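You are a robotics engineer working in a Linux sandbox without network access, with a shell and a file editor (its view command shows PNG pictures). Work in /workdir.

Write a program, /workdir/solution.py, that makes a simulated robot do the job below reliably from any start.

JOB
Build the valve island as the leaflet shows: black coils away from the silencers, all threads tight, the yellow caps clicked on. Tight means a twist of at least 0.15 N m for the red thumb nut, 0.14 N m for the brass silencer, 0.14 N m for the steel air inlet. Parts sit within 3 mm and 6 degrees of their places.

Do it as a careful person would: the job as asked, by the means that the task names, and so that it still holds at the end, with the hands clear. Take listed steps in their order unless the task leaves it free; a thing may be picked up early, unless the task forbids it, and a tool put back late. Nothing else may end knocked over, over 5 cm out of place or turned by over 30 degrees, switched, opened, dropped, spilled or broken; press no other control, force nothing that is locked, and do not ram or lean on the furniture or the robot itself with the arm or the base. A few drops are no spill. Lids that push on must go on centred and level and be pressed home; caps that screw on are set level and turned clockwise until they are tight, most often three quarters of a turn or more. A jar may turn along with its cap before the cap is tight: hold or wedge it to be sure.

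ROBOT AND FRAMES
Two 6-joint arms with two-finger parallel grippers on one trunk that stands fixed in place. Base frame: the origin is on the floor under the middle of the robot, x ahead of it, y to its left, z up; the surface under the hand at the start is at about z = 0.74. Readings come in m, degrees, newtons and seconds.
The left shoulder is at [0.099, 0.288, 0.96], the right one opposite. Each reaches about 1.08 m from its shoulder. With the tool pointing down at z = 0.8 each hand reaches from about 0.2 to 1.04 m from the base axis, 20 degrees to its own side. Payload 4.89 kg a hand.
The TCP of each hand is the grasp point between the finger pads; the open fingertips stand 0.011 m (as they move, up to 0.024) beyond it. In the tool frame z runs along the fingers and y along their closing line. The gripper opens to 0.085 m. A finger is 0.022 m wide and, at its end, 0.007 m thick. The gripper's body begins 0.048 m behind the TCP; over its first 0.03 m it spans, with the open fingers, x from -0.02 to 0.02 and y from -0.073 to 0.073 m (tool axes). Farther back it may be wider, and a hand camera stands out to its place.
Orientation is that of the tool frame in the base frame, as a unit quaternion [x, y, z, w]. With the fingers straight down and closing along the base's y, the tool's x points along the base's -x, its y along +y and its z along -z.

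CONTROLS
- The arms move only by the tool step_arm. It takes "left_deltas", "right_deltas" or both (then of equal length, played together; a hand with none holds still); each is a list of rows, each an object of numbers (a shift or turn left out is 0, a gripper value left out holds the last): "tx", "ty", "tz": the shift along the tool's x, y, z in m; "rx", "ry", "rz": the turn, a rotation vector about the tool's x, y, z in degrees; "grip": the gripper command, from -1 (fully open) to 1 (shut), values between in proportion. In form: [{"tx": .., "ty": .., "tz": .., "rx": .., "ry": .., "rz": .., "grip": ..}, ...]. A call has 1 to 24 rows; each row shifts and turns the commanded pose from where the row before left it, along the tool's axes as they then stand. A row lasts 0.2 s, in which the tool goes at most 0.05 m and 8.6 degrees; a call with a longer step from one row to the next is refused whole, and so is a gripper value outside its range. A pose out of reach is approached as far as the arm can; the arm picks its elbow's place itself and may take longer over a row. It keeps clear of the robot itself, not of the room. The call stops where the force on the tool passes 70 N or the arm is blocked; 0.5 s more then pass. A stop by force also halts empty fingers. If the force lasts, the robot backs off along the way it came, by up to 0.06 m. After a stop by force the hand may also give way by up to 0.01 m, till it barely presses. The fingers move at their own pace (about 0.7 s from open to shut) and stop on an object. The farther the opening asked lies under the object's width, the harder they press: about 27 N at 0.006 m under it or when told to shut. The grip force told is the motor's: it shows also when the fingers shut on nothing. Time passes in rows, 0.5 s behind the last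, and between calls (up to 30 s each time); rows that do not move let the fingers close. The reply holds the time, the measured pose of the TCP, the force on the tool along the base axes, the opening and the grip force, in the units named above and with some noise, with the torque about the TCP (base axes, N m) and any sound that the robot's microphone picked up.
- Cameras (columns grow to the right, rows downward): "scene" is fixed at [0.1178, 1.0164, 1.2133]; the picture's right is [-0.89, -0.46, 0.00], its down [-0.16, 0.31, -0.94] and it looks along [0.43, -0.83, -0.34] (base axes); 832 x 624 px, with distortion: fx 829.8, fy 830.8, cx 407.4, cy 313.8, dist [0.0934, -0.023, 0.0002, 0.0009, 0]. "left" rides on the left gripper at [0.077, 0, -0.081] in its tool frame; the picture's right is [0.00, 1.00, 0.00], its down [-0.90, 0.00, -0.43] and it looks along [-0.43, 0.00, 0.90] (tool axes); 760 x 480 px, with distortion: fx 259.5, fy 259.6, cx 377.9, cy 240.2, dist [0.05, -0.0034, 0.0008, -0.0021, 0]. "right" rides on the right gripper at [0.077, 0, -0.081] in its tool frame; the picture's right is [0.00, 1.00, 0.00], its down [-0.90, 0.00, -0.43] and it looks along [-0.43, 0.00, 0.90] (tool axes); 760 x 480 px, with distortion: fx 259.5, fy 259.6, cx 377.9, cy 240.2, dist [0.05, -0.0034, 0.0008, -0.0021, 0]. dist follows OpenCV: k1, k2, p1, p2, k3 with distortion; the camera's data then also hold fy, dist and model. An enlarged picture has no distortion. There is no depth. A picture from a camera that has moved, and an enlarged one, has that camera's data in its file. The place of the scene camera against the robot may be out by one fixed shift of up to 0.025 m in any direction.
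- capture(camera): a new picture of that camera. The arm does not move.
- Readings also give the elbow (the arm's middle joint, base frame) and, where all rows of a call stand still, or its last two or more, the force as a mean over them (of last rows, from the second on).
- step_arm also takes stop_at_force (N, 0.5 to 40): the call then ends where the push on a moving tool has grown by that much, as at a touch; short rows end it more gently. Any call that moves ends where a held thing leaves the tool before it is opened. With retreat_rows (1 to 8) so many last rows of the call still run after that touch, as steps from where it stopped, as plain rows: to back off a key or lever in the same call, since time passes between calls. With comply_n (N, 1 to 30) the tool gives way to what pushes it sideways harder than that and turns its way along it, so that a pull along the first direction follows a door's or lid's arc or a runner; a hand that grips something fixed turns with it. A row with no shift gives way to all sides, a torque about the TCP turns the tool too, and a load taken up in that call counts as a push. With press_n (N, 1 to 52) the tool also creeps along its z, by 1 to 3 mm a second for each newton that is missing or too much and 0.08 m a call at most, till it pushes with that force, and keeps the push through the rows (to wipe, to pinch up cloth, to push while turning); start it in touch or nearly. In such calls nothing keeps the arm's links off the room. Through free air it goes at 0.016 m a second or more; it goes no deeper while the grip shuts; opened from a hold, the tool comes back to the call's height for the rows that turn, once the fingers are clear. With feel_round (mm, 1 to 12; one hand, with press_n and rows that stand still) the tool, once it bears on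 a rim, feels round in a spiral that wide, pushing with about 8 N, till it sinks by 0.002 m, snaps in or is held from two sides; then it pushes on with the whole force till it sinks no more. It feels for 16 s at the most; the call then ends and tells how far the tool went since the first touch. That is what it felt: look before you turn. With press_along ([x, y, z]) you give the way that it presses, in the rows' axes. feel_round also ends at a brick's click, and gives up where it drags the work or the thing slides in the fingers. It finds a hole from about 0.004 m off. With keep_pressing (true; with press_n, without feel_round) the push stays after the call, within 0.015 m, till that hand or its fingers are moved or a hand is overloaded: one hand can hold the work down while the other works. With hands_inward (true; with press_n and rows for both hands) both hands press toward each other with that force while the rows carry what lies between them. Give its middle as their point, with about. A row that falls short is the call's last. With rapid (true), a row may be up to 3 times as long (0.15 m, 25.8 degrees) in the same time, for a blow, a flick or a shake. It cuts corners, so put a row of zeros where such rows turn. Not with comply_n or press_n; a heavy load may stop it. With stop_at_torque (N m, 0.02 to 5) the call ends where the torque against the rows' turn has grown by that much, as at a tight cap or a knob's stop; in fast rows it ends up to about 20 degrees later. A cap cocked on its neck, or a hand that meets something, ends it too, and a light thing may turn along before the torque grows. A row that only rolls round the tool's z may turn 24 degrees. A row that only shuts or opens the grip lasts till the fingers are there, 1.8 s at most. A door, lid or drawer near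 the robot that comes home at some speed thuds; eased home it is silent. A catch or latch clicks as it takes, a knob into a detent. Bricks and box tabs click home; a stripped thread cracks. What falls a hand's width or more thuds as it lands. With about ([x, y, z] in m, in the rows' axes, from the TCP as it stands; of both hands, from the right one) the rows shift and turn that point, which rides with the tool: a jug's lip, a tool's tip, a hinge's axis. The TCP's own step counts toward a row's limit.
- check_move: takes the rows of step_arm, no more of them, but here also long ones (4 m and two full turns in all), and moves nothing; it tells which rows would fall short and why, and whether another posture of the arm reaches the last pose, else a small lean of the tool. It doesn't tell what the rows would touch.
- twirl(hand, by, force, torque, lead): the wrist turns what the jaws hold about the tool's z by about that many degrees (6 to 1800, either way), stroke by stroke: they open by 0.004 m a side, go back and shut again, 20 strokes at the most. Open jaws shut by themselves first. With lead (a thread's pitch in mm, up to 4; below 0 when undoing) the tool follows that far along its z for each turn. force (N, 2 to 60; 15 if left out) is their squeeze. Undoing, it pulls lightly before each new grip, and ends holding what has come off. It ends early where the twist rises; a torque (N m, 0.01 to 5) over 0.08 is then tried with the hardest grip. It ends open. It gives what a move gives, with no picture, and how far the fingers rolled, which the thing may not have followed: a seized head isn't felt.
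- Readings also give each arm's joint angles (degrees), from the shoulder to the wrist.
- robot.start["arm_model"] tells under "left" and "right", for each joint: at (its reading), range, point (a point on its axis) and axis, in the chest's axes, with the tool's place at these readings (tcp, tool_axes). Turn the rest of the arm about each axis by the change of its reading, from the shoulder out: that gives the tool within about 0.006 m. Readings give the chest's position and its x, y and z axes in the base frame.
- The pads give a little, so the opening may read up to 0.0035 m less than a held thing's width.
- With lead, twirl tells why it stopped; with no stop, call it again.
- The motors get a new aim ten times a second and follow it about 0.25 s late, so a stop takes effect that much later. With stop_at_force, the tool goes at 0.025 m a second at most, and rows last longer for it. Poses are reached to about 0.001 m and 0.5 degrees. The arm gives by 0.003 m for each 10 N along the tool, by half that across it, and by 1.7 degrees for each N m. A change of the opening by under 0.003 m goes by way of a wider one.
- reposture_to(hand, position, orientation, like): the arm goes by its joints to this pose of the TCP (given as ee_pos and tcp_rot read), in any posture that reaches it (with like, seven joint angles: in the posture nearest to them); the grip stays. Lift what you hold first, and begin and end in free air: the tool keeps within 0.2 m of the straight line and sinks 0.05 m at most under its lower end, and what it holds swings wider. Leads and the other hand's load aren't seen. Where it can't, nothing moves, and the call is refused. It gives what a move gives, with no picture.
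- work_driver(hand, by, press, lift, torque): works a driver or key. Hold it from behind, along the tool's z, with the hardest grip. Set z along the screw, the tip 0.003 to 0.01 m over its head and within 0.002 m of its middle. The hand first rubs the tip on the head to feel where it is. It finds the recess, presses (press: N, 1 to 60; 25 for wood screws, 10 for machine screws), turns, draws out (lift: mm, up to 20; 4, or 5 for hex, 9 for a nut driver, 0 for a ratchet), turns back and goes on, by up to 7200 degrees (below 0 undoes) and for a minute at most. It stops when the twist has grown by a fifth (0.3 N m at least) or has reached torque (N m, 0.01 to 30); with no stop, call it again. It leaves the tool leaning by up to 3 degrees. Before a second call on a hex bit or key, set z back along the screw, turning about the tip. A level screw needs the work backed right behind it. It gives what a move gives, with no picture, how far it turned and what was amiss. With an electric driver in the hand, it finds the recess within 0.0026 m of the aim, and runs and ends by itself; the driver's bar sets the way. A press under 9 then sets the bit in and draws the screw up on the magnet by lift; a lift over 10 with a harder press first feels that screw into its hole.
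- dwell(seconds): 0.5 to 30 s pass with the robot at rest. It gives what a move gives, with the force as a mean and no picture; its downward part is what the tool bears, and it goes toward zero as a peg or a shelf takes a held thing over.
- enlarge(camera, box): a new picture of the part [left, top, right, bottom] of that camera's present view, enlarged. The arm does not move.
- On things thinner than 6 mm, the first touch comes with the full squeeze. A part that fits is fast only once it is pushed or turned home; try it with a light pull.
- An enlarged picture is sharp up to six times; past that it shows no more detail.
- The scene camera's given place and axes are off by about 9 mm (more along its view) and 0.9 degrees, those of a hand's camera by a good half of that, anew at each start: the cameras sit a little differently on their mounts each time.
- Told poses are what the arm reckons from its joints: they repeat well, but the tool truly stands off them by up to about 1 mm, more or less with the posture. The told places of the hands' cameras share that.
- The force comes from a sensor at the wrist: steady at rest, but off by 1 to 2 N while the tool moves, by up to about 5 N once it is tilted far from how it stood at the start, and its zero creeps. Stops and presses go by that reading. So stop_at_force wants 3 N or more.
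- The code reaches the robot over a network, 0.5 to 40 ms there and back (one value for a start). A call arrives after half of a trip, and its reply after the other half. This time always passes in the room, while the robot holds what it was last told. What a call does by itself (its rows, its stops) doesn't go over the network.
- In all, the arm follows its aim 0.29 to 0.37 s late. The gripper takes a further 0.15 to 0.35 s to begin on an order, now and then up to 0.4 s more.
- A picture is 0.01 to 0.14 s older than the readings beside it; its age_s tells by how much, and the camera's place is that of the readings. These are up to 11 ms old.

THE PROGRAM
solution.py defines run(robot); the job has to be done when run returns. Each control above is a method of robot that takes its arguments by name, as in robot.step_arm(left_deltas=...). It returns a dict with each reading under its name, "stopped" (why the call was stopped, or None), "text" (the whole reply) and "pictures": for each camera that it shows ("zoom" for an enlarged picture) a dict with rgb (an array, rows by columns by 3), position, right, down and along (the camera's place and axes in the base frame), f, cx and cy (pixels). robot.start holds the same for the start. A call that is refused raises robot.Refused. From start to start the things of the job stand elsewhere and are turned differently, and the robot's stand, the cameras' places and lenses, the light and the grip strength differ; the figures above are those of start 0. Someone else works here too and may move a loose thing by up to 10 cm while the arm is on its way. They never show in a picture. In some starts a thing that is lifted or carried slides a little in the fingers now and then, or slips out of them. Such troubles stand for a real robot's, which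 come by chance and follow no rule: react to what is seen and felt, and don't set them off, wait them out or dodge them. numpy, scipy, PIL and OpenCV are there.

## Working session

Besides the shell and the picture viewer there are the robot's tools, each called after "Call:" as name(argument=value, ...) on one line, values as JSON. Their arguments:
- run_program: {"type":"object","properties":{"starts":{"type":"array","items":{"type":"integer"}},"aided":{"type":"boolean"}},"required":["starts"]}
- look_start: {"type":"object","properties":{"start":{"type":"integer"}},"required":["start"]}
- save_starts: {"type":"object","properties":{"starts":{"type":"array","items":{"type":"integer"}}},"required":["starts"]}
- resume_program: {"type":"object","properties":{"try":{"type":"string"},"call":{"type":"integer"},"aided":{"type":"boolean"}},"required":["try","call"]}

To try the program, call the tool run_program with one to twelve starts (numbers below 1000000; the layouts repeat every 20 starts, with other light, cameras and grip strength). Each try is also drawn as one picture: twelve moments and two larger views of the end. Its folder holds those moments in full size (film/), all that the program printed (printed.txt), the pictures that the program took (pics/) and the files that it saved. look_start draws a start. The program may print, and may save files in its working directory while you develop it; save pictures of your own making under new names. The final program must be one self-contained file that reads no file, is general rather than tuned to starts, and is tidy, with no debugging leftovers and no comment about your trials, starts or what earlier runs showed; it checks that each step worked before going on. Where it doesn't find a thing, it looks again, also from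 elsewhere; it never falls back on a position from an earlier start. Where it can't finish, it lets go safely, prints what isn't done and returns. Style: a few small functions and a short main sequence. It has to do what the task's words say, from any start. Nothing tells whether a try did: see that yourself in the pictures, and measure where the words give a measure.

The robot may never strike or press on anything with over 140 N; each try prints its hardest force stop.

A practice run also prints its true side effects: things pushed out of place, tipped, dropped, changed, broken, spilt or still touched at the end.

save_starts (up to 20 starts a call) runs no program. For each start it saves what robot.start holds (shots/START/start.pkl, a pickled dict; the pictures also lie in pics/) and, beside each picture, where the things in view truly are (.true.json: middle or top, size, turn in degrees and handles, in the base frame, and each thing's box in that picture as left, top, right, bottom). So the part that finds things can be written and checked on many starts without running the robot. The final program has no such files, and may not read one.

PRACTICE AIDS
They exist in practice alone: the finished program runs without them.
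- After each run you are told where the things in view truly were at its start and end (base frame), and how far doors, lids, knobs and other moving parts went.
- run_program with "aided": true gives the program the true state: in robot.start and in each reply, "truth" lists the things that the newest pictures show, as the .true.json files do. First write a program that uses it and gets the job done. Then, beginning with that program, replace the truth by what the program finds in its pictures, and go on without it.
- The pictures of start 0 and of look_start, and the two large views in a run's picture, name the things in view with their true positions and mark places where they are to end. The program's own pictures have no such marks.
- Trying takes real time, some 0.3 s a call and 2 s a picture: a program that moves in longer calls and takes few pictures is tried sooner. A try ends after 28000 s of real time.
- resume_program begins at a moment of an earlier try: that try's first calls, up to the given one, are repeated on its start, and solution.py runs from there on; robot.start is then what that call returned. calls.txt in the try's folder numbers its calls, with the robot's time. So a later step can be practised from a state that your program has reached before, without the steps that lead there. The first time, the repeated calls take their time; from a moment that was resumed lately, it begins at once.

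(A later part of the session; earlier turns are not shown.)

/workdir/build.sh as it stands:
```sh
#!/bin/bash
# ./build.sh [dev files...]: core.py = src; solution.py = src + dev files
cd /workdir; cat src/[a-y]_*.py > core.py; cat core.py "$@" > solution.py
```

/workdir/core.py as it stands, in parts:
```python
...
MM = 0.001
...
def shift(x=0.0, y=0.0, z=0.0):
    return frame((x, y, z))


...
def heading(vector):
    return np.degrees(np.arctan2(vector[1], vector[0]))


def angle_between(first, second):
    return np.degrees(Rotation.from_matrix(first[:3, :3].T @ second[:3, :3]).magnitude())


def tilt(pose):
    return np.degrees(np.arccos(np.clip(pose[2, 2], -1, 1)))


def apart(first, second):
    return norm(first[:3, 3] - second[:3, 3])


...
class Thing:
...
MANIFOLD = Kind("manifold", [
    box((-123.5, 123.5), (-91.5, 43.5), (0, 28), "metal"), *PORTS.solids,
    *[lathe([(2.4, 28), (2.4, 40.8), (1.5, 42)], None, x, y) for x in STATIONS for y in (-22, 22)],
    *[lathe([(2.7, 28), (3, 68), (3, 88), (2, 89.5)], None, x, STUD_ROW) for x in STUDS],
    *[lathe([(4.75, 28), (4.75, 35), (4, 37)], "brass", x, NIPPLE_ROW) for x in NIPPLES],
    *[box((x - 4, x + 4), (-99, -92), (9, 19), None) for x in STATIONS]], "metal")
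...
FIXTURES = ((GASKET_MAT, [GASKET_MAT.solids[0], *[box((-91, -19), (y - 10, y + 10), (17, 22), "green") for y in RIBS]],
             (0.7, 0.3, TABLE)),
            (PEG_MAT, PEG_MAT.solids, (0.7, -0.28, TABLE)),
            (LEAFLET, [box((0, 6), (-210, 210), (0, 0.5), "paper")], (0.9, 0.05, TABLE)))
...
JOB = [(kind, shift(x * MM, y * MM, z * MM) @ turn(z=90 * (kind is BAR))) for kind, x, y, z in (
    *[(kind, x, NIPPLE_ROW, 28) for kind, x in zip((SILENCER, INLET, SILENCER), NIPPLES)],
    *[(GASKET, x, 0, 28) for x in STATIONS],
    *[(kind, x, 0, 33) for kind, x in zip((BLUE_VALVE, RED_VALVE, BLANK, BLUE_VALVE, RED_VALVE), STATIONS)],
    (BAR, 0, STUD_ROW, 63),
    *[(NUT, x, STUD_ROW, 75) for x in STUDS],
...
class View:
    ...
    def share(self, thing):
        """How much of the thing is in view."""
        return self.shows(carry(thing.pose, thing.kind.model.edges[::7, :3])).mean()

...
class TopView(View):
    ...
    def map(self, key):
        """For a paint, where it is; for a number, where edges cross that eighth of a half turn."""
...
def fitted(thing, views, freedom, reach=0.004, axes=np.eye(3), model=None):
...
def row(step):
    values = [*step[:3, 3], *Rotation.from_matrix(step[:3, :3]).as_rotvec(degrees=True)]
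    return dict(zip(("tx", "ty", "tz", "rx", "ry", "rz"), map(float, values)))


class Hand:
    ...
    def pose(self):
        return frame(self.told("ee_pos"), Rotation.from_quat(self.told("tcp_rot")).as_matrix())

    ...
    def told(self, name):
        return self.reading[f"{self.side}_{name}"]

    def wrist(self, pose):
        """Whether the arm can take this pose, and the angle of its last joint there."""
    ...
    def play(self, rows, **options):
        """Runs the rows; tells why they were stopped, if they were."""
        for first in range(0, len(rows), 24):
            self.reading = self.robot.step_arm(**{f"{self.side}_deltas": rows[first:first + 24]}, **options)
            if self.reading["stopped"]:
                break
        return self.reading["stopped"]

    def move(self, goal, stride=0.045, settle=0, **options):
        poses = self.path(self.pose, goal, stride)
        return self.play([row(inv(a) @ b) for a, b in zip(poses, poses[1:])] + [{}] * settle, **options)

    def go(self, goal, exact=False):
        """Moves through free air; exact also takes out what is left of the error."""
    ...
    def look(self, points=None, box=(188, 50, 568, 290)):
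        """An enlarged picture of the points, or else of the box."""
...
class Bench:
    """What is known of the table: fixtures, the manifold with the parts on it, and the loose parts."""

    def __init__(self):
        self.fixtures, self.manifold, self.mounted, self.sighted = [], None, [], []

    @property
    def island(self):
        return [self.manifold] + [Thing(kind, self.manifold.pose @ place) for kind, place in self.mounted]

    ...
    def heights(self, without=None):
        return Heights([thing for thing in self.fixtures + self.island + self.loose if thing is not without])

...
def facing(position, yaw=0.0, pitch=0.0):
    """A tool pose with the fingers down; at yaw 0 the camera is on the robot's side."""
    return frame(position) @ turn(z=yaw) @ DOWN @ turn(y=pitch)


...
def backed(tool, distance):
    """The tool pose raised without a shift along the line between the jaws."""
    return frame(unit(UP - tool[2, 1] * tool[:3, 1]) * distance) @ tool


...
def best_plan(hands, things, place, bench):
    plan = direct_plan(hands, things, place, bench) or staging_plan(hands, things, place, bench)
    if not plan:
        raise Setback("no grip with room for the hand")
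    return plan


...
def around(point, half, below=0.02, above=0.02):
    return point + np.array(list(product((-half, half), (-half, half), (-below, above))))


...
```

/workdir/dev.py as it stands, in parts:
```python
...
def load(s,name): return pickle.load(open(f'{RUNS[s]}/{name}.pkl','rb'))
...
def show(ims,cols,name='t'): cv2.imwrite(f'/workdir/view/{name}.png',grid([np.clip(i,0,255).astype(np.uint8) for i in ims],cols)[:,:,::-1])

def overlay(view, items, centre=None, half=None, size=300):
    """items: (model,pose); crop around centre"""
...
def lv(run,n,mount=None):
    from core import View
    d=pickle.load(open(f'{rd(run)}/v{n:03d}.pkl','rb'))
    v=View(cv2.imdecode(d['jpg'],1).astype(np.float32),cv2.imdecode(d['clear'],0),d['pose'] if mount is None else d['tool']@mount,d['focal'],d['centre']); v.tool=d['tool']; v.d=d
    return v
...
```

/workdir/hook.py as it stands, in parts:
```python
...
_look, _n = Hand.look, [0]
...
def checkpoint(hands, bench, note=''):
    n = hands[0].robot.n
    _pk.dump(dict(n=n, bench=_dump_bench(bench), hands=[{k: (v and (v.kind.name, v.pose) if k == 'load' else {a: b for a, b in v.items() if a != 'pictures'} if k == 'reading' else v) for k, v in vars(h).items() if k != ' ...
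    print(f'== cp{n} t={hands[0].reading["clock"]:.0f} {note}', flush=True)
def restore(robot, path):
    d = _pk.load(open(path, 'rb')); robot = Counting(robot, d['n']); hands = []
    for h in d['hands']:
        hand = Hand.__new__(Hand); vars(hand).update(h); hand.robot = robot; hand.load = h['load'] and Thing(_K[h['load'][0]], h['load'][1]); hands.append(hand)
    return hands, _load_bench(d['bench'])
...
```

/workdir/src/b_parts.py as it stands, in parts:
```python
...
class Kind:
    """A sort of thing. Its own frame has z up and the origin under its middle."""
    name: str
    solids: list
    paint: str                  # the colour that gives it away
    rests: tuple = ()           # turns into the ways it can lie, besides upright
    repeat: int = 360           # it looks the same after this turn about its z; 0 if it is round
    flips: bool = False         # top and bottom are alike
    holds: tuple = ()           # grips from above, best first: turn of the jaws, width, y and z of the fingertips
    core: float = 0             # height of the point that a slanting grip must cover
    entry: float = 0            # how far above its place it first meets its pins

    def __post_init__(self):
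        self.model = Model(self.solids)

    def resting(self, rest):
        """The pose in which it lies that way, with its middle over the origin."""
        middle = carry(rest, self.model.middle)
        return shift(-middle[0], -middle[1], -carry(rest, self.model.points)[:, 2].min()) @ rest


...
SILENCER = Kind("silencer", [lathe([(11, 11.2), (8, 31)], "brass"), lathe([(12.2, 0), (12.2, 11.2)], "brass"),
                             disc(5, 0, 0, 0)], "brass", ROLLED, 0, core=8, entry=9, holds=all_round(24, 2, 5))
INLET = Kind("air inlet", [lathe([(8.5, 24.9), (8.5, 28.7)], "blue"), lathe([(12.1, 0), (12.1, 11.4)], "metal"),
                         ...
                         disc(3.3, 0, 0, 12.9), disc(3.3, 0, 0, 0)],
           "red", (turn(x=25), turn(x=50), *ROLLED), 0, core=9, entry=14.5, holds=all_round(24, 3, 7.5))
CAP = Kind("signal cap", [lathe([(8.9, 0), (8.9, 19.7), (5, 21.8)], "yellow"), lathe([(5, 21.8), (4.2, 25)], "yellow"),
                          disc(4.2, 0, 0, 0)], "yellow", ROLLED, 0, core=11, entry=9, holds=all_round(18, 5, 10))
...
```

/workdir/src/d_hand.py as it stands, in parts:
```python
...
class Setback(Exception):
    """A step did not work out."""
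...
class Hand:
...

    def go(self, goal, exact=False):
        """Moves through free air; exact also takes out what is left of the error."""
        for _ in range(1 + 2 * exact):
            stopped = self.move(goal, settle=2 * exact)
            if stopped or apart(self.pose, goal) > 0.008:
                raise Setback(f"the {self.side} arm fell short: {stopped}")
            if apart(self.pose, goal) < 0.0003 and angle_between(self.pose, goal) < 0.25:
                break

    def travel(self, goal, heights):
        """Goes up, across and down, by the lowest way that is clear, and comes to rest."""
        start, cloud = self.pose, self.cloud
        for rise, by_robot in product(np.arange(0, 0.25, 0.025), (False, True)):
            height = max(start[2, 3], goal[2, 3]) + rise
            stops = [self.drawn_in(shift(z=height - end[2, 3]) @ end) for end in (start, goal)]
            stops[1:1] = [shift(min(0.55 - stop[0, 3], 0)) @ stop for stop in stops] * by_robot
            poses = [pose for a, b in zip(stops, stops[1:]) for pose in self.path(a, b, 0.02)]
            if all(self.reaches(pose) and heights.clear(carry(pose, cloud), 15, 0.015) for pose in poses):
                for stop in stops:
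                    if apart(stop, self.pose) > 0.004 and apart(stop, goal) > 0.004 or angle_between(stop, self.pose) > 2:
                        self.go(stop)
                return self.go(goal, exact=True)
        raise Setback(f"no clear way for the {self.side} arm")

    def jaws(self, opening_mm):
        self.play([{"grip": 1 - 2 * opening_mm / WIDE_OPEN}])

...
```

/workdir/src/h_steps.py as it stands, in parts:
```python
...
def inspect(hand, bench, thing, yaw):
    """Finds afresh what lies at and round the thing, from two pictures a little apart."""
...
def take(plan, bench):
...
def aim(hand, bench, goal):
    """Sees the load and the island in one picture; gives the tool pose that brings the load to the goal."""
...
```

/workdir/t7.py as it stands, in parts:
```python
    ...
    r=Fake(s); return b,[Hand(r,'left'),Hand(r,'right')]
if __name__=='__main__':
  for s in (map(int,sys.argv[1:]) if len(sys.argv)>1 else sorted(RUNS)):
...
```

Call:
run_program(starts=[5])

```text
start 5: the program ran to its end; ended at 219 s after 130 calls; force stops 0; side effects: island silencer is still touched; picture: runs/012_start5/film.png
truly, at the start (base frame, m): valve manifold middle [0.62, 0.04, 0.785], turned 81.0 degrees; green gasket middle [0.665, 0.42, 0.759], turned -90.0 degrees; blue vacuum valve middle [0.506, 0.382, 0.759], turned -4.0 degrees; green gasket middle [0.665, 0.37, 0.759], turned -90.0 degrees; red blow-off valve middle [0.845, 0.316, 0.765], turned 77.0 degrees; green gasket middle [0.665, 0.32, 0.759], turned -90.0 degrees; grey blanking block middle [0.56, 0.401, 0.755], turned -179.0 degrees; green gasket middle [0.665, 0.27, 0.759], turned -90.0 degrees; blue vacuum valve middle [0.811, 0.161, 0.75], turned -60.0 degrees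; green gasket middle [0.665, 0.22, 0.759], turned -90.0 degrees; red blow-off valve middle [0.848, 0.478, 0.759], turned -144.0 degrees; teal clamp bar middle [0.595, -0.245, 0.753], turned 3.0 degrees; yellow signal cap middle [0.632, -0.298, 0.76], turned -74.0 degrees; yellow signal cap middle [0.808, 0.106, 0.752], turned 99.0 degrees; yellow signal cap middle [0.613, -0.132, 0.76], turned -61.0 degrees; yellow signal cap middle [0.87, -0.037, 0.752], turned 74.0 degrees
truly, at the end (base frame, m): valve manifold middle [0.62, 0.04, 0.785], turned 81.0 degrees; green gasket middle [0.665, 0.42, 0.759], turned -90.0 degrees; blue vacuum valve middle [0.506, 0.382, 0.759], turned -4.0 degrees; green gasket middle [0.665, 0.37, 0.759], turned -90.0 degrees; red blow-off valve middle [0.845, 0.316, 0.765], turned 77.0 degrees; green gasket middle [0.665, 0.32, 0.759], turned -90.0 degrees; grey blanking block middle [0.56, 0.401, 0.755], turned -179.0 degrees; green gasket middle [0.665, 0.27, 0.759], turned -90.0 degrees; blue vacuum valve middle [0.811, 0.161, 0.75], turned -60.0 degrees; green gasket middle [0.665, 0.22, 0.759], turned -90.0 degrees; red blow-off valve middle [0.848, 0.478, 0.759], turned -144.0 degrees; teal clamp bar middle [0.595, -0.245, 0.753], turned 3.0 degrees; yellow signal cap middle [0.632, -0.298, 0.76], turned -74.0 degrees; yellow signal cap middle [0.808, 0.106, 0.752], turned 99.0 degrees; yellow signal cap middle [0.613, -0.132, 0.76], turned -61.0 degrees; yellow signal cap middle [0.87, -0.037, 0.752], turned 74.0 degrees
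 [504.79 382.   759.16] t1 0.66 | blue valve [810.78 161.45 749.69] t89 0.67 | air inlet [ 855.48 -280.54  762.44] t0 0.72 | silencer [793.93 -81.16 755.43] t0 0.60 | signal cap [870.05 -36.75 752.56] t0 0.63 | signal cap [807.55 106.35 752.64] t0 0.64 | signal cap [ 613.27 -132.54  760.44] t0 0.64 | silencer [ 672.16 -190.23  755.65] t1 0.53 | signal cap [ 632.25 -298.57  761.18] t0 0.73 | blanking block [362.04 639.26 754.87] t16 0.45 | blanking block [560.59 397.38 752.89] t4 0.56 | blanking block [607.93 164.59 749.9 ] t90 0.36 | blanking block [311.59 132.52 754.86] t3 0.43 | blanking block [ 312.03 -134.74  754.88] t2 0.41 | blanking block [616.57 334.67 762.91] t12 0.44 | blanking block [614.65 230.95 762.87] t5 0.49 | blanking block [642.95 437.38 762.87] t2 0.38 | blanking block [666.78 239.2  762.86] t8 0.35 | blanking block [618.37 411.14 754.82] t12 0.47
== cp90 t=92 survey
gasket [664.56 220.07 758.92] t2 0.71 | gasket [664.55 369.89 758.54] t0 0.71 | gasket [664.54 419.91 758.52] t1 0.70 | gasket [664.55 269.82 758.95] t1 0.72 | gasket [664.54 319.83 759.  ] t0 0.71 | clamp bar [ 601.2  -247.88  745.72] t10 0.77 | red valve [847.78 477.32 759.32] t1 0.58 | red valve [847.15 317.53 760.17] t5 0.50 | thumb nut [ 580.52 -382.35  746.91] t0 0.87 | thumb nut [ 650.51 -351.66  754.75] t1 0.81 | blue valve [504.79 382.   759.16] t1 0.66 | blue valve [810.78 161.45 749.69] t89 0.67 | air inlet [ 855.48 -280.54  762.44] t0 0.72 | signal cap [807.55 106.35 752.64] t0 0.64 | signal cap [ 613.27 -132.54  760.44] t0 0.64 | silencer [ 672.16 -190.23  755.65] t1 0.53 | signal cap [ 632.25 -298.57  761.18] t0 0.73 | blanking block [362.04 639.26 754.87] t16 0.45 | blanking block [560.59 397.38 752.89] t4 0.56 | blanking block [607.93 164.59 749.9 ] t90 0.36 | blanking block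 [311.59 132.52 754.86] t3 0.43 | blanking block [ 312.03 -134.74  754.88] t2 0.41 | blanking block [616.57 334.67 762.91] t12 0.44 | blanking block [614.65 230.95 762.87] t5 0.49 | blanking block [642.95 437.38 762.87] t2 0.38 | blanking block [666.78 239.2  762.86] t8 0.35 | blanking block [618.37 411.14 754.82] t12 0.47 | silencer [794.37 -80.72 755.81] t0 0.77 | signal cap [870.54 -36.17 752.54] t1 0.85
aim silencer 0.83 0.36 load moved [-0.18  0.02 -0.21] [ -0.21   0.11 -57.3 ] island [-0.13  0.15  0.  ] -0.03234871095041569
== cp116 t=92 hover
[655.81 -37.16 794.77]
aim silencer 0.85 0.25 load moved [0.17 0.01 0.06] [ -0.86   0.13 -57.29] island [ 0.1  -0.28 -0.  ] 0.187442907238335
```

```bash
cd /workdir; tail -42 runs/012_start5/log.txt | cut -c1-330; cat > vv.py <<'E'
from dev import *
from core import *
import sys
K = {k.name: k for k in [MANIFOLD, *(f[0] for f in FIXTURES), *(k for k, _ in JOB)]}
def things(d): return [Thing(K[n],p,s) for n,p,s in d]
def bench_of(d):
    b=Bench(); b.fixtures,b.manifold,b.sighted,b.mounted=things(d['fixtures']),things(d['manifold'])[0],things(d['sighted']),[(K[n],p) for n,p in d['mounted']]; return b
def RUN(a): return tuple(map(int,a.split('_'))) if '_' in a else int(a)
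if __name__=='__main__':
    ims=[]; plain='-p' in sys.argv; A=[a for a in sys.argv[1:] if a!='-p']
    for n in A[1:]:
        v=lv(RUN(A[0]),int(n)); d=v.d; items=[]
        if d['bench'] and d['bench']['manifold'] and not plain:
            b=bench_of(d['bench']); items=[(t.kind.model,t.pose) for t in b.island+b.loose if v.share(t)>0.05]
        if d['load'] and not plain: items.append((K[d['load'][0]].model,v.tool@d['load'][1]))
        im=overlay(v,items,size=200); cv2.putText(im,n,(2,14),0,0.5,(255,255,255)); ims.append(im)
    show(ims,2 if len(ims)<=4 else 3)
E
ls runs/012_start5/v*.pkl | tail -3; python vv.py 12 28 29 30 
```

```text
89 137.2 r step_arm n=2 {} pos [ 575.8   11.6 1000.6] F [0.8, -0.4, -0.6] M [0.02, 0.14, -0.06] open 85.1 None | 
90 140.8 r step_arm n=15 {} pos [ 423.5 -601.5 1058.6] F [0.2, 0.6, -0.5] M [-0.1, 0.02, 0.01] open 85.1 None | 
91 171.6 r step_arm n=1 {} pos [ 424.  -601.2 1058.5] F [0.2, -0.2, -0.3] M [0.02, 0.03, 0.01] open 85.1 None | 
92 175.2 r step_arm n=14 {} pos [ 816.4 -148.7 1059.8] F [0.3, 0.2, -0.5] M [-0.01, 0.01, 0.03] open 85.1 None | 
93 177.2 r step_arm n=7 {} pos [ 815.4 -148.5  856.6] F [0.0, -0.1, -0.2] M [0.04, 0.01, 0.0] open 85.1 None | 
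94 178.5 r step_arm n=3 {} pos [ 815.1 -148.6  855.9] F [-0.1, -0.2, 0.1] M [0.07, -0.02, 0.01] open 85.1 None | 
95 179.7 r step_arm n=3 {} pos [ 814.9 -147.9  854.7] F [0.1, 0.3, 0.1] M [-0.03, 0.0, 0.04] open 85.1 None | 
96 picture v026
97 181.1 r step_arm n=4 {} pos [793.1 -81.  855.2] F [0.0, 0.1, -0.1] M [0.0, -0.02, 0.0] open 85.1 None | 
98 182.4 r step_arm n=3 {} pos [795.1 -81.3 855.5] F [0.1, 0.0, 0.0] M [0.03, 0.0, 0.01] open 85.1 None | 
99 183.6 r step_arm n=3 {} pos [793.6 -80.7 855.3] F [0.3, -0.1, -0.4] M [0.06, 0.03, 0.01] open 85.1 None | 
100 picture v027
101 187.1 r step_arm n=1 {} pos [793.6 -80.7 855.4] F [0.2, -0.1, -0.4] M [0.04, 0.01, 0.01] open 38.0 None | 
102 188.6 r step_arm n=4 {} pos [793.9 -81.  806.8] F [-0.1, 0.1, 0.2] M [0.01, -0.04, 0.02] open 38.0 None | 
103 189.8 r step_arm n=3 {} pos [794.9 -80.4 806.1] F [0.0, -0.1, -0.3] M [0.03, 0.01, 0.02] open 38.0 None | 
104 191.0 r step_arm n=3 {} pos [794.1 -80.7 806. ] F [0.0, -0.2, 0.0] M [0.06, -0.01, 0.02] open 38.0 None | 
105 194.6 r step_arm n=15 {'stop_at_force': 6} pos [794.  -80.7 766.8] F [0.3, -0.1, -0.1] M [0.03, 0.04, 0.02] open 38.0 None | 
106 195.8 r step_arm n=1 {} pos [794.  -80.7 766.8] F [-0.2, -0.1, -0.1] M [0.03, -0.03, 0.02] open 24.8 None | 
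107 196.7 r step_arm n=1 {} pos [794.4 -81.4 806.1] F [0.2, -0.1, -1.0] M [0.04, 0.04, 0.02] open 24.8 None | 
108 197.5 r step_arm n=1 {} pos [794.6 -81.2 824.6] F [0.4, 0.2, -0.9] M [0.0, 0.08, 0.01] open 24.8 None | 
109 198.9 r step_arm n=4 {} pos [656.  -37.9 823.4] F [0.5, -0.3, -0.4] M [0.08, 0.07, 0.02] open 24.8 None | 
110 200.2 r step_arm n=3 {} pos [656.1 -36.5 824.2] F [0.2, 0.1, -0.8] M [0.01, 0.02, 0.01] open 24.8 None | 
111 201.4 r step_arm n=3 {} pos [656.7 -37.4 824.2] F [0.1, -0.1, -0.2] M [0.03, 0.01, 0.0] open 24.8 None | 
112 202.6 r step_arm n=3 {} pos [655.7 -37.8 824.1] F [0.4, -0.1, -0.1] M [0.05, 0.04, 0.02] open 24.8 None | 
113 picture v028
114 203.9 r step_arm n=3 {} pos [655.4 -36.5 807.8] F [0.0, -0.5, -0.6] M [0.08, 0.01, 0.02] open 24.8 None | 
115 205.1 r step_arm n=3 {} pos [655.9 -37.6 807.6] F [0.0, -0.1, -0.4] M [0.03, 0.01, 0.01] open 24.8 None | 
116 206.3 r step_arm n=3 {} pos [655.9 -37.5 807.4] F [-0.1, -0.2, -1.0] M [0.03, -0.01, 0.02] open 24.8 None | 
117 picture v029
118 207.5 r step_arm n=2 {'stop_at_force': 8} pos [655.6 -37.3 806.2] F [0.2, -0.1, -0.2] M [0.02, 0.02, 0.02] open 24.8 None | 
119 208.5 r step_arm n=2 {'stop_at_force': 8} pos [655.6 -37.3 806.3] F [0.1, -0.2, -0.4] M [0.02, 0.02, 0.02] open 24.8 None | 
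120 209.5 r step_arm n=2 {'stop_at_force': 8} pos [655.9 -37.3 805.3] F [-0.3, 0.2, -0.1] M [-0.01, -0.06, 0.03] open 24.8 None | 
121 210.5 r step_arm n=2 {'stop_at_force': 8} pos [655.8 -37.3 804.1] F [-0.1, 0.2, 0.0] M [-0.02, -0.01, 0.02] open 24.8 None | 
122 211.6 r step_arm n=2 {'stop_at_force': 8} pos [655.7 -37.2 803. ] F [-0.1, 0.3, -0.6] M [-0.02, -0.01, 0.02] open 24.8 None | 
123 212.6 r step_arm n=2 {'stop_at_force': 8} pos [655.8 -37.3 801.7] F [0.3, 0.1, -0.3] M [0.0, 0.04, 0.01] open 24.8 None | 
124 213.6 r step_arm n=2 {'stop_at_force': 8} pos [656.  -36.9 800.7] F [-0.2, -0.2, -0.6] M [0.0, 0.06, 0.02] open 24.8 None | 
125 214.6 r step_arm n=2 {'stop_at_force': 8} pos [655.8 -37.2 799.3] F [-0.9, -0.6, -0.9] M [0.01, 0.01, 0.02] open 24.8 None | 
126 215.6 r step_arm n=2 {'stop_at_force': 8} pos [655.8 -37.2 799.3] F [-0.8, -0.7, -0.7] M [0.0, 0.06, 0.01] open 24.8 None | 
127 216.7 r step_arm n=2 {'stop_at_force': 8} pos [655.8 -37.2 799.3] F [-0.1, -0.2, 2.8] M [-0.01, 0.07, 0.02] open 24.8 None | 
128 217.7 r step_arm n=2 {'stop_at_force': 8} pos [655.8 -37.2 799.3] F [-0.8, -0.8, 4.6] M [0.02, 0.06, 0.02] open 24.8 None | 
129 218.7 r step_arm n=2 {'stop_at_force': 8} pos [655.8 -37.2 799.3] F [-1.4, -0.9, 7.0] M [0.0, 0.06, 0.03] open 24.8 None | 
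130 picture v030
runs/012_start5/v028.pkl
runs/012_start5/v029.pkl
runs/012_start5/v030.pkl
```

View /workdir/view/t.png

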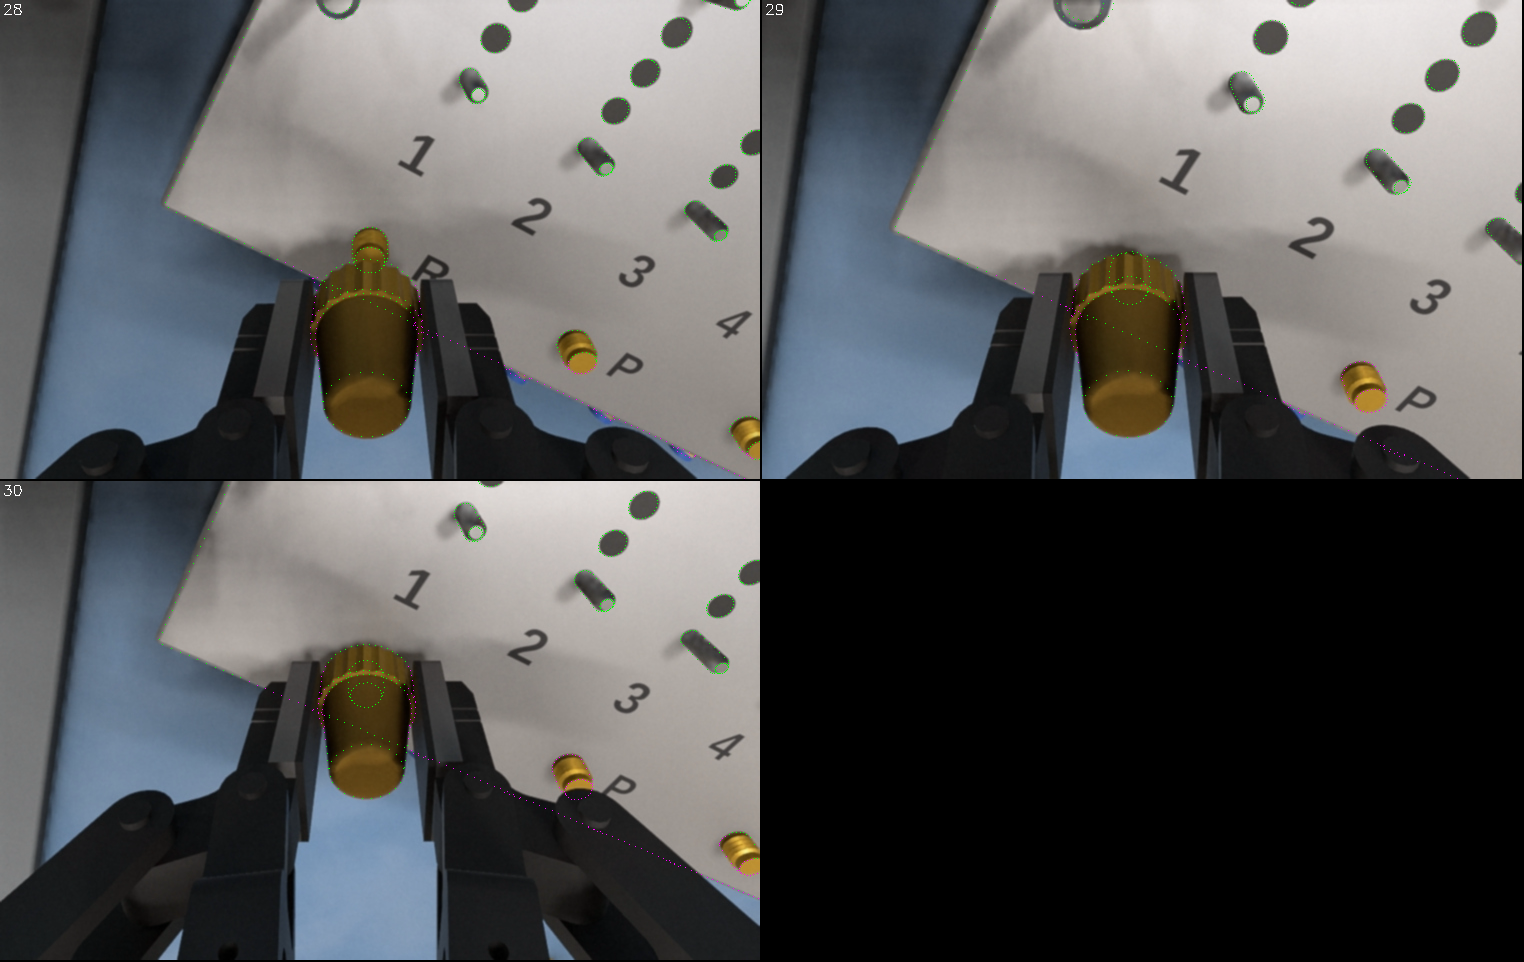

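```bash
cd /workdir; cat > exp2.py <<'E'

def run(robot):
    hands, bench = restore(robot, '/workdir/runs/012_start5/cp116.pkl'); robot = hands[0].robot
    tool = _pk.load(open('/workdir/runs/012_start5/tool.pkl', 'rb')); hand = hands[1]
    hand.move(tool, 0.001, stop_at_force=4)
    def see():
        v = hand.look(around(tool[:3, 3], 0.02, 0.04, 0.02))
        t = fitted(Thing(SILENCER, bench.manifold.pose @ JOB[0][1] @ shift(z=0.002)), [v], np.array([1e-4, 1e-4, 0.005, 1e-3, 1e-3, 1e-3]))
        print('part z', (t.pose[2, 3] - 0.768) * 1e3, t.score, 'tool', hand.pose[2, 3] * 1e3, hand.wrist(hand.pose)[1], hand.told('joint angles')[-1])
    see()
    for by in (180, 360, 360, 720, 720):
        hand.reading = r = robot.twirl(hand='right', by=by, force=15, torque=0.2, lead=1.0)
        print(r['text'][:700] if by == 180 else '', {k: v for k, v in r.items() if not k.startswith(('left', 'right', 'chest', 'text'))})
        see()
E
./build.sh hook.py exp2.py
```

```text
(no output)
```

Call:
resume_program(try="012_start5", call=116)

```text
start 5: the program ran to its end; ended at 325 s after 12 calls; force stops 0; side effects: none; picture: runs/013_start5/film.png
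truly, at the start (base frame, m): valve manifold middle [0.62, 0.04, 0.785], turned 81.0 degrees; green gasket middle [0.665, 0.42, 0.759], turned -90.0 degrees; blue vacuum valve middle [0.506, 0.382, 0.759], turned -4.0 degrees; green gasket middle [0.665, 0.37, 0.759], turned -90.0 degrees; red blow-off valve middle [0.845, 0.316, 0.765], turned 77.0 degrees; green gasket middle [0.665, 0.32, 0.759], turned -90.0 degrees; grey blanking block middle [0.56, 0.401, 0.755], turned -179.0 degrees; green gasket middle [0.665, 0.27, 0.759], turned -90.0 degrees; blue vacuum valve middle [0.811, 0.161, 0.75], turned -60.0 degrees; green gasket middle [0.665, 0.22, 0.759], turned -90.0 degrees; red blow-off valve middle [0.848, 0.478, 0.759], turned -144.0 degrees; teal clamp bar middle [0.595, -0.245, 0.753], turned 3.0 degrees; yellow signal cap middle [0.632, -0.298, 0.76], turned -74.0 degrees; yellow signal cap middle [0.808, 0.106, 0.752], turned 99.0 degrees; yellow signal cap middle [0.613, -0.132, 0.76], turned -61.0 degrees; yellow signal cap middle [0.87, -0.037, 0.752], turned 74.0 degrees
truly, at the end (base frame, m): valve manifold middle [0.62, 0.04, 0.785], turned 81.0 degrees; green gasket middle [0.665, 0.42, 0.759], turned -90.0 degrees; blue vacuum valve middle [0.506, 0.382, 0.759], turned -4.0 degrees; green gasket middle [0.665, 0.37, 0.759], turned -90.0 degrees; red blow-off valve middle [0.845, 0.316, 0.765], turned 77.0 degrees; green gasket middle [0.665, 0.32, 0.759], turned -90.0 degrees; grey blanking block middle [0.56, 0.401, 0.755], turned -179.0 degrees; green gasket middle [0.665, 0.27, 0.759], turned -90.0 degrees; blue vacuum valve middle [0.811, 0.161, 0.75], turned -60.0 degrees; green gasket middle [0.665, 0.22, 0.759], turned -90.0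 degrees; red blow-off valve middle [0.848, 0.478, 0.759], turned -144.0 degrees; teal clamp bar middle [0.595, -0.245, 0.753], turned 3.0 degrees; yellow signal cap middle [0.632, -0.298, 0.76], turned -74.0 degrees; yellow signal cap middle [0.808, 0.106, 0.752], turned 99.0 degrees; yellow signal cap middle [0.613, -0.132, 0.76], turned -61.0 degrees; yellow signal cap middle [0.87, -0.037, 0.752], turned 74.0 degrees
part z 5.54360205743798 0.8709403241489257 tool 799.4 1.268282426155807 1.2
clock: 227.0
left_ee_pos: [0.4213, 0.6003, 1.0619]
left_tcp_rot: [0.004, 1.0, 0.003, 0.002]
left_ft_force: [-0.2, 0.0, 0.3]
left_mean force: [-0.16, -0.14, 0.03]
left_moment: [-0.01, -0.01, -0.01]
left_opening: 0.0851
left_grasp_force: 0.0
left_joint angles: [-45.9, -14.5, 0.0, 114.5, 100.3, 90.1, -46.3]
left_elbow: [-0.0091, 0.3391, 1.3709]
right_ee_pos: [0.6568, -0.0368, 0.7986]
right_tcp_rot: [-0.178, 0.984, -0.002, 0.002]
right_ft_force: [0.1, 0.1, -0.4]
right_mean force: [0.12, -0.04, -0.18]
right_moment: [-0.01, 0.03, 0.0]
right_opening: 0.0376
right_grasp_force: 0.1
right_joint angles: [21.9, 41.8, 0.0, 85.3, 127.3, 90.3, 1.4]
right_elbow: [0.32, -0.3081, 1.2771]
chest position: [0.00 {'stopped': None, 'clock': 227.0, 'fingers rolled': 180.0, 'strokes': 3, 'pictures': {}}
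part z 5.143024498770243 0.8608883503835899 tool 798.6 1.4184391981457003 1.4
 {'stopped': None, 'clock': 256.6, 'fingers rolled': 360.0, 'strokes': 4, 'pictures': {}}
part z 3.5069744801773384 0.885713687023456 tool 796.6999999999999 1.168886760294281 1.1
 {'stopped': None, 'clock': 286.5, 'fingers rolled': 360.0, 'strokes': 4, 'pictures': {}}
part z 2.2718451020248276 0.9115645966903536 tool 795.4 1.2792948446907813 1.3
 {'stopped': 'the twist at the wrist rose to the torque asked for', 'clock': 312.0, 'fingers rolled': 152.0, 'strokes': 4, 'pictures': {}}
part z 0.9407716117690867 0.8928100423497628 tool 794.6 0.5967758364073763 0.5
 {'stopped': 'the twist at the wrist rose to the torque asked for', 'clock': 325.3, 'fingers rolled': 20.0, 'strokes': 2, 'pictures': {}}
part z 1.0246147333611288 0.8722478966211004 tool 794.6999999999999 24.236431607997734 24.2
```

```bash
cd /workdir; cat runs/013_start5/log.txt | cut -c1-700; python vv.py 13 0 2 4 5 -p
```

```text
117 208.9 r step_arm n=13 {'stop_at_force': 4} pos [656.  -37.1 799.4] F [0.1, 0.2, 0.2] M [0.04, 0.02, 0.0] open 24.8 stopped in row 10 (right hand): the force on the tool changed by as much as was asked; the commanded pose now lies on the row's line, as far along as the tool got | stopped in row 10 (right hand): the force on the tool changed by as much as was asked; the commanded pose now lies on the row's line, as far along as the tool got
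118 picture v000
119 227.0 r twirl n=0 {'hand': 'right', 'by': 180, 'force': 15, 'torque': 0.2, 'lead': 1.0} pos [656.8 -36.8 798.6] F [0.1, 0.1, -0.4] M [-0.01, 0.03, 0.0] open 37.6 None | fingers rolled: 180.0 strokes: 3
120 picture v001
121 256.6 r twirl n=0 {'hand': 'right', 'by': 360, 'force': 15, 'torque': 0.2, 'lead': 1.0} pos [656.4 -36.8 796.7] F [0.4, 0.4, -0.4] M [-0.02, 0.06, 0.01] open 37.6 None | fingers rolled: 360.0 strokes: 4
122 picture v002
123 286.5 r twirl n=0 {'hand': 'right', 'by': 360, 'force': 15, 'torque': 0.2, 'lead': 1.0} pos [656.7 -36.4 795.4] F [0.1, -0.1, -0.7] M [0.05, 0.01, 0.01] open 37.6 None | fingers rolled: 360.0 strokes: 4
124 picture v003
125 312.0 r twirl n=0 {'hand': 'right', 'by': 720, 'force': 15, 'torque': 0.2, 'lead': 1.0} pos [656.1 -36.7 794.6] F [-0.2, -0.1, -0.4] M [0.04, -0.03, 0.02] open 38.0 the twist at the wrist rose to the torque asked for | fingers rolled: 152.0 strokes: 4 stopped: the twist at the wrist rose to the torque asked for
126 picture v004
127 325.3 r twirl n=0 {'hand': 'right', 'by': 720, 'force': 15, 'torque': 0.2, 'lead': 1.0} pos [656.1 -36.9 794.7] F [0.2, 0.1, -0.2] M [0.0, 0.03, 0.02] open 37.3 the twist at the wrist rose to the torque asked for | fingers rolled: 20.0 strokes: 2 stopped: the twist at the wrist rose to the torque asked for
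128 picture v005
```

View /workdir/view/t.png

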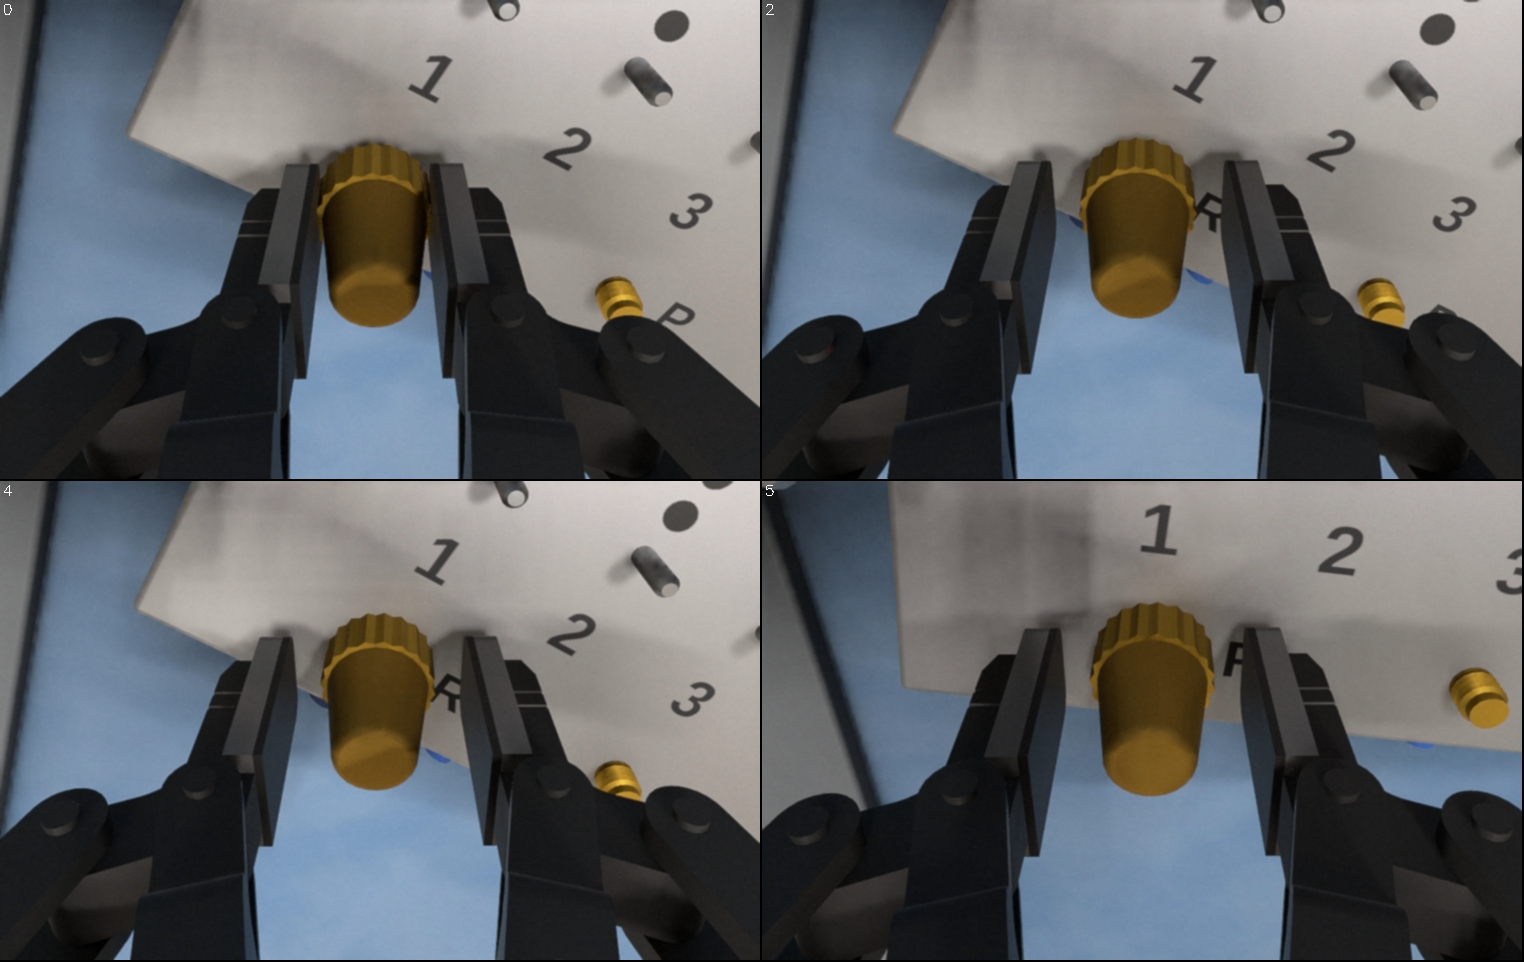

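```bash
cd /workdir; cat > exp2.py <<'E'

def run(robot):
    hands, bench = restore(robot, '/workdir/runs/012_start5/cp116.pkl'); robot = hands[0].robot
    hand = hands[1]; hand.go(shift(z=0.12) @ hand.pose); rng = np.random.default_rng(0)
    for gain, settle in ((1, 2), (0.5, 0), (0.5, 2), (0.7, 4), (0, 2)):
        E = []
        for i in range(8):
            goal = facing((0.62 + rng.uniform(-.08, .08), rng.uniform(-.1, .05), 0.92 + rng.uniform(0, .03)), rng.uniform(-60, 60)); e = []
            err = lambda g: [*((hand.pose - g)[:3, 3] * 1e3), angle_between(hand.pose, g)]
            hand.move(goal, settle=settle); e.append(err(goal))
            for k in range(3):
                r = row(inv(hand.pose) @ goal); hand.play([{a: b * gain for a, b in r.items()}] + [{}] * settle); e.append(err(goal))
            hand.play([{'tz': 0.001}] * 8); e.append(err(goal @ shift(z=0.008)))
            E.append(e)
        E = np.array(E); print(gain, settle, 'xy', np.sqrt((E[..., :2] ** 2).sum(2).mean(0)), 'z', np.sqrt((E[..., 2] ** 2).mean(0)), 'deg', E[..., 3].mean(0))
E
./build.sh hook.py exp2.py
```

```text
(no output)
```

Call:
resume_program(try="012_start5", call=116)

```text
start 5: the program ran to its end; ended at 527 s after 201 calls; force stops 0; side effects: island silencer is still touched; picture: runs/014_start5/film.png
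truly, at the start (base frame, m): valve manifold middle [0.62, 0.04, 0.785], turned 81.0 degrees; green gasket middle [0.665, 0.42, 0.759], turned -90.0 degrees; blue vacuum valve middle [0.506, 0.382, 0.759], turned -4.0 degrees; green gasket middle [0.665, 0.37, 0.759], turned -90.0 degrees; red blow-off valve middle [0.845, 0.316, 0.765], turned 77.0 degrees; green gasket middle [0.665, 0.32, 0.759], turned -90.0 degrees; grey blanking block middle [0.56, 0.401, 0.755], turned -179.0 degrees; green gasket middle [0.665, 0.27, 0.759], turned -90.0 degrees; blue vacuum valve middle [0.811, 0.161, 0.75], turned -60.0 degrees; green gasket middle [0.665, 0.22, 0.759], turned -90.0 degrees; red blow-off valve middle [0.848, 0.478, 0.759], turned -144.0 degrees; teal clamp bar middle [0.595, -0.245, 0.753], turned 3.0 degrees; yellow signal cap middle [0.632, -0.298, 0.76], turned -74.0 degrees; yellow signal cap middle [0.808, 0.106, 0.752], turned 99.0 degrees; yellow signal cap middle [0.613, -0.132, 0.76], turned -61.0 degrees; yellow signal cap middle [0.87, -0.037, 0.752], turned 74.0 degrees
truly, at the end (base frame, m): valve manifold middle [0.62, 0.04, 0.785], turned 81.0 degrees; green gasket middle [0.665, 0.42, 0.759], turned -90.0 degrees; blue vacuum valve middle [0.506, 0.382, 0.759], turned -4.0 degrees; green gasket middle [0.665, 0.37, 0.759], turned -90.0 degrees; red blow-off valve middle [0.845, 0.316, 0.765], turned 77.0 degrees; green gasket middle [0.665, 0.32, 0.759], turned -90.0 degrees; grey blanking block middle [0.56, 0.401, 0.755], turned -179.0 degrees; green gasket middle [0.665, 0.27, 0.759], turned -90.0 degrees; blue vacuum valve middle [0.811, 0.161, 0.75], turned -60.0 degrees; green gasket middle [0.665, 0.22, 0.759], turned -90.0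 degrees; red blow-off valve middle [0.848, 0.478, 0.759], turned -144.0 degrees; teal clamp bar middle [0.595, -0.245, 0.753], turned 3.0 degrees; yellow signal cap middle [0.632, -0.298, 0.76], turned -74.0 degrees; yellow signal cap middle [0.808, 0.106, 0.752], turned 99.0 degrees; yellow signal cap middle [0.613, -0.132, 0.76], turned -61.0 degrees; yellow signal cap middle [0.87, -0.037, 0.752], turned 74.0 degrees
1 2 xy [0.53 0.56 0.7  0.65 0.52] z [0.41 0.58 0.58 0.3  0.16] deg [0.32 0.32 0.4  0.33 0.33]
0.5 0 xy [0.45 0.39 0.35 0.45 0.5 ] z [0.59 0.42 0.36 0.27 0.47] deg [0.31 0.33 0.32 0.29 0.29]
0.5 2 xy [0.64 0.39 0.45 0.6  0.54] z [0.43 0.27 0.27 0.31 0.35] deg [0.39 0.35 0.25 0.26 0.27]
0.7 4 xy [0.63 0.52 0.65 0.39 0.44] z [0.6  0.3  0.33 0.4  0.37] deg [0.36 0.27 0.3  0.44 0.46]
0 2 xy [0.54 0.55 0.55 0.53 0.65] z [0.54 0.52 0.52 0.52 0.65] deg [0.35 0.39 0.39 0.39 0.4 ]
```

```bash
cd /workdir; python - <<'E'
p='src/d_hand.py'; s=open(p).read()
a=s.index('    def go(self'); b=s.index('    def travel(')
s=s[:a]+'''    def go(self, goal, settle=0):
        """Moves through free air."""
        stopped = self.move(goal, settle=settle)
        if stopped or apart(self.pose, goal) > 0.008:
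            raise Setback(f"the {self.side} arm fell short: {stopped}")

    def home_in(self, goal):
        """Goes there, and then takes out the play of the joints by halves."""
        self.go(goal)
        for _ in range(4):
            if norm((goal - self.pose)[:2, 3]) > 0.00035:
                self.play([{name: value / 2 for name, value in row(inv(self.pose) @ goal).items()}])

'''+s[b:]
s=s.replace("return self.go(goal, exact=True)","return self.go(goal, settle=2)")
open(p,'w').write(s)
p='src/f_survey.py'; s=open(p).read()
s=s.replace("exact=True","settle=2")
open(p,'w').write(s)
p='src/b_parts.py'; s=open(p).read()
s=s.replace('''    entry: float = 0            # how far above its place it first meets its pins
''','''    entry: float = 0            # how far above its place it first meets its pins
    thread: float = 0           # how much of that way it has to be screwed
''')
s=s.replace('ROLLED, 0, core=8, entry=9, holds','ROLLED, 0, core=8, entry=9, thread=4.5, holds').replace('core=9, entry=14.5, holds','core=9, entry=14.5, thread=14, holds')
open(p,'w').write(s)
E
cat >> src/h_steps.py <<'E'


def insert(hand, bench, goal):
    """Lowers the load onto its pins, or onto the start of its thread."""
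    kind = hand.load.kind
    for _ in range(3):
        hand.travel(backed(goal @ inv(hand.load.pose), kind.entry * MM + 0.02), bench.heights())
        tool = aim(hand, bench, goal)
        hand.home_in(backed(tool, kind.entry * MM + 0.002))
        hand.move(backed(tool, -0.004), 0.0015, stop_at_force=8)
        print('left', (hand.pose - tool)[:3, 3] * 1e3)
        if kind is CAP:
            hand.move(backed(tool, -0.008), 0.001, stop_at_force=25)
            print('left', (hand.pose - tool)[:3, 3] * 1e3, hand.reading['text'][-200:])
        if (hand.pose - tool)[2, 3] < (kind.thread + 1.5) * MM:
            return
        hand.go(backed(tool, kind.entry * MM + 0.02))
    raise Setback(f"the {kind.name} does not go on")


def tighten(hand):
    for _ in range(3):
        hand.reading = hand.robot.twirl(hand=hand.side, by=1800, force=15, torque=0.22, lead=1.5)
        if hand.reading["stopped"]:
            return


def let_go(hand, width):
    hand.load = None
    hand.jaws(width + 6)
    hand.move(backed(hand.pose, 0.05), 0.01)


def mount(hands, bench, kind, place):
    while True:
        goal = bench.manifold.pose @ place
        plan = best_plan(hands, [t for t in bench.loose if t.kind is kind], goal, bench)
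        hand = plan.hand
        for other in hands:
            if other is not hand and abs(other.pose[1, 3]) < 0.58 or other is not hand and other.pose[2, 3] < 1.05:
                other.travel(facing((0.42, 0.6 * other.outward, 1.06)), bench.heights())
        inspect(hand, bench, plan.thing, heading((plan.thing.pose @ plan.grip)[:, 1]) - 90)
        thing = min((t for t in bench.loose if t.kind is kind), key=lambda t: norm(t.middle - plan.thing.middle))
        print(kind.name, hand.side, 'seen', thing.middle * 1e3, (thing.middle - plan.thing.middle) * 1e3, round(tilt(thing.pose), 1), round(thing.score, 2), 'v', _n[0])
        plan = best_plan([hand], [thing], goal, bench)
        take(plan, bench)
        checkpoint(hands, bench, f'took {plan.width} {plan.opening} {hand.told("opening")}'); _pk.dump((plan.goal, plan.width), open(f'goal{hand.robot.n}.pkl', 'wb'))
        if plan.final:
            insert(hand, bench, plan.goal)
            if kind.thread:
                tighten(hand)
            let_go(hand, plan.width)
            bench.mounted.append((kind, place))
            hand.look(around(goal[:3, 3], 0.05))
            return
        tool = plan.goal @ plan.grip
        hand.travel(backed(tool, 0.03), bench.heights())
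        hand.move(backed(tool, -0.002), 0.002, stop_at_force=4)
        print('set down', (hand.pose - tool)[:3, 3] * 1e3)
        let_go(hand, plan.width + 7)
        bench.sighted.append(Thing(kind, plan.goal, 1.0))
E
cat > exp2.py <<'E'

def run(robot):
    hands, bench = restore(robot, '/workdir/runs/012_start5/cp90.pkl')
    for kind, place in JOB[len(bench.mounted):]:
        mount(hands, bench, kind, place)
        checkpoint(hands, bench, f'mounted {len(bench.mounted)} {kind.name}')
E
./build.sh hook.py exp2.py
```

```text
(no output)
```

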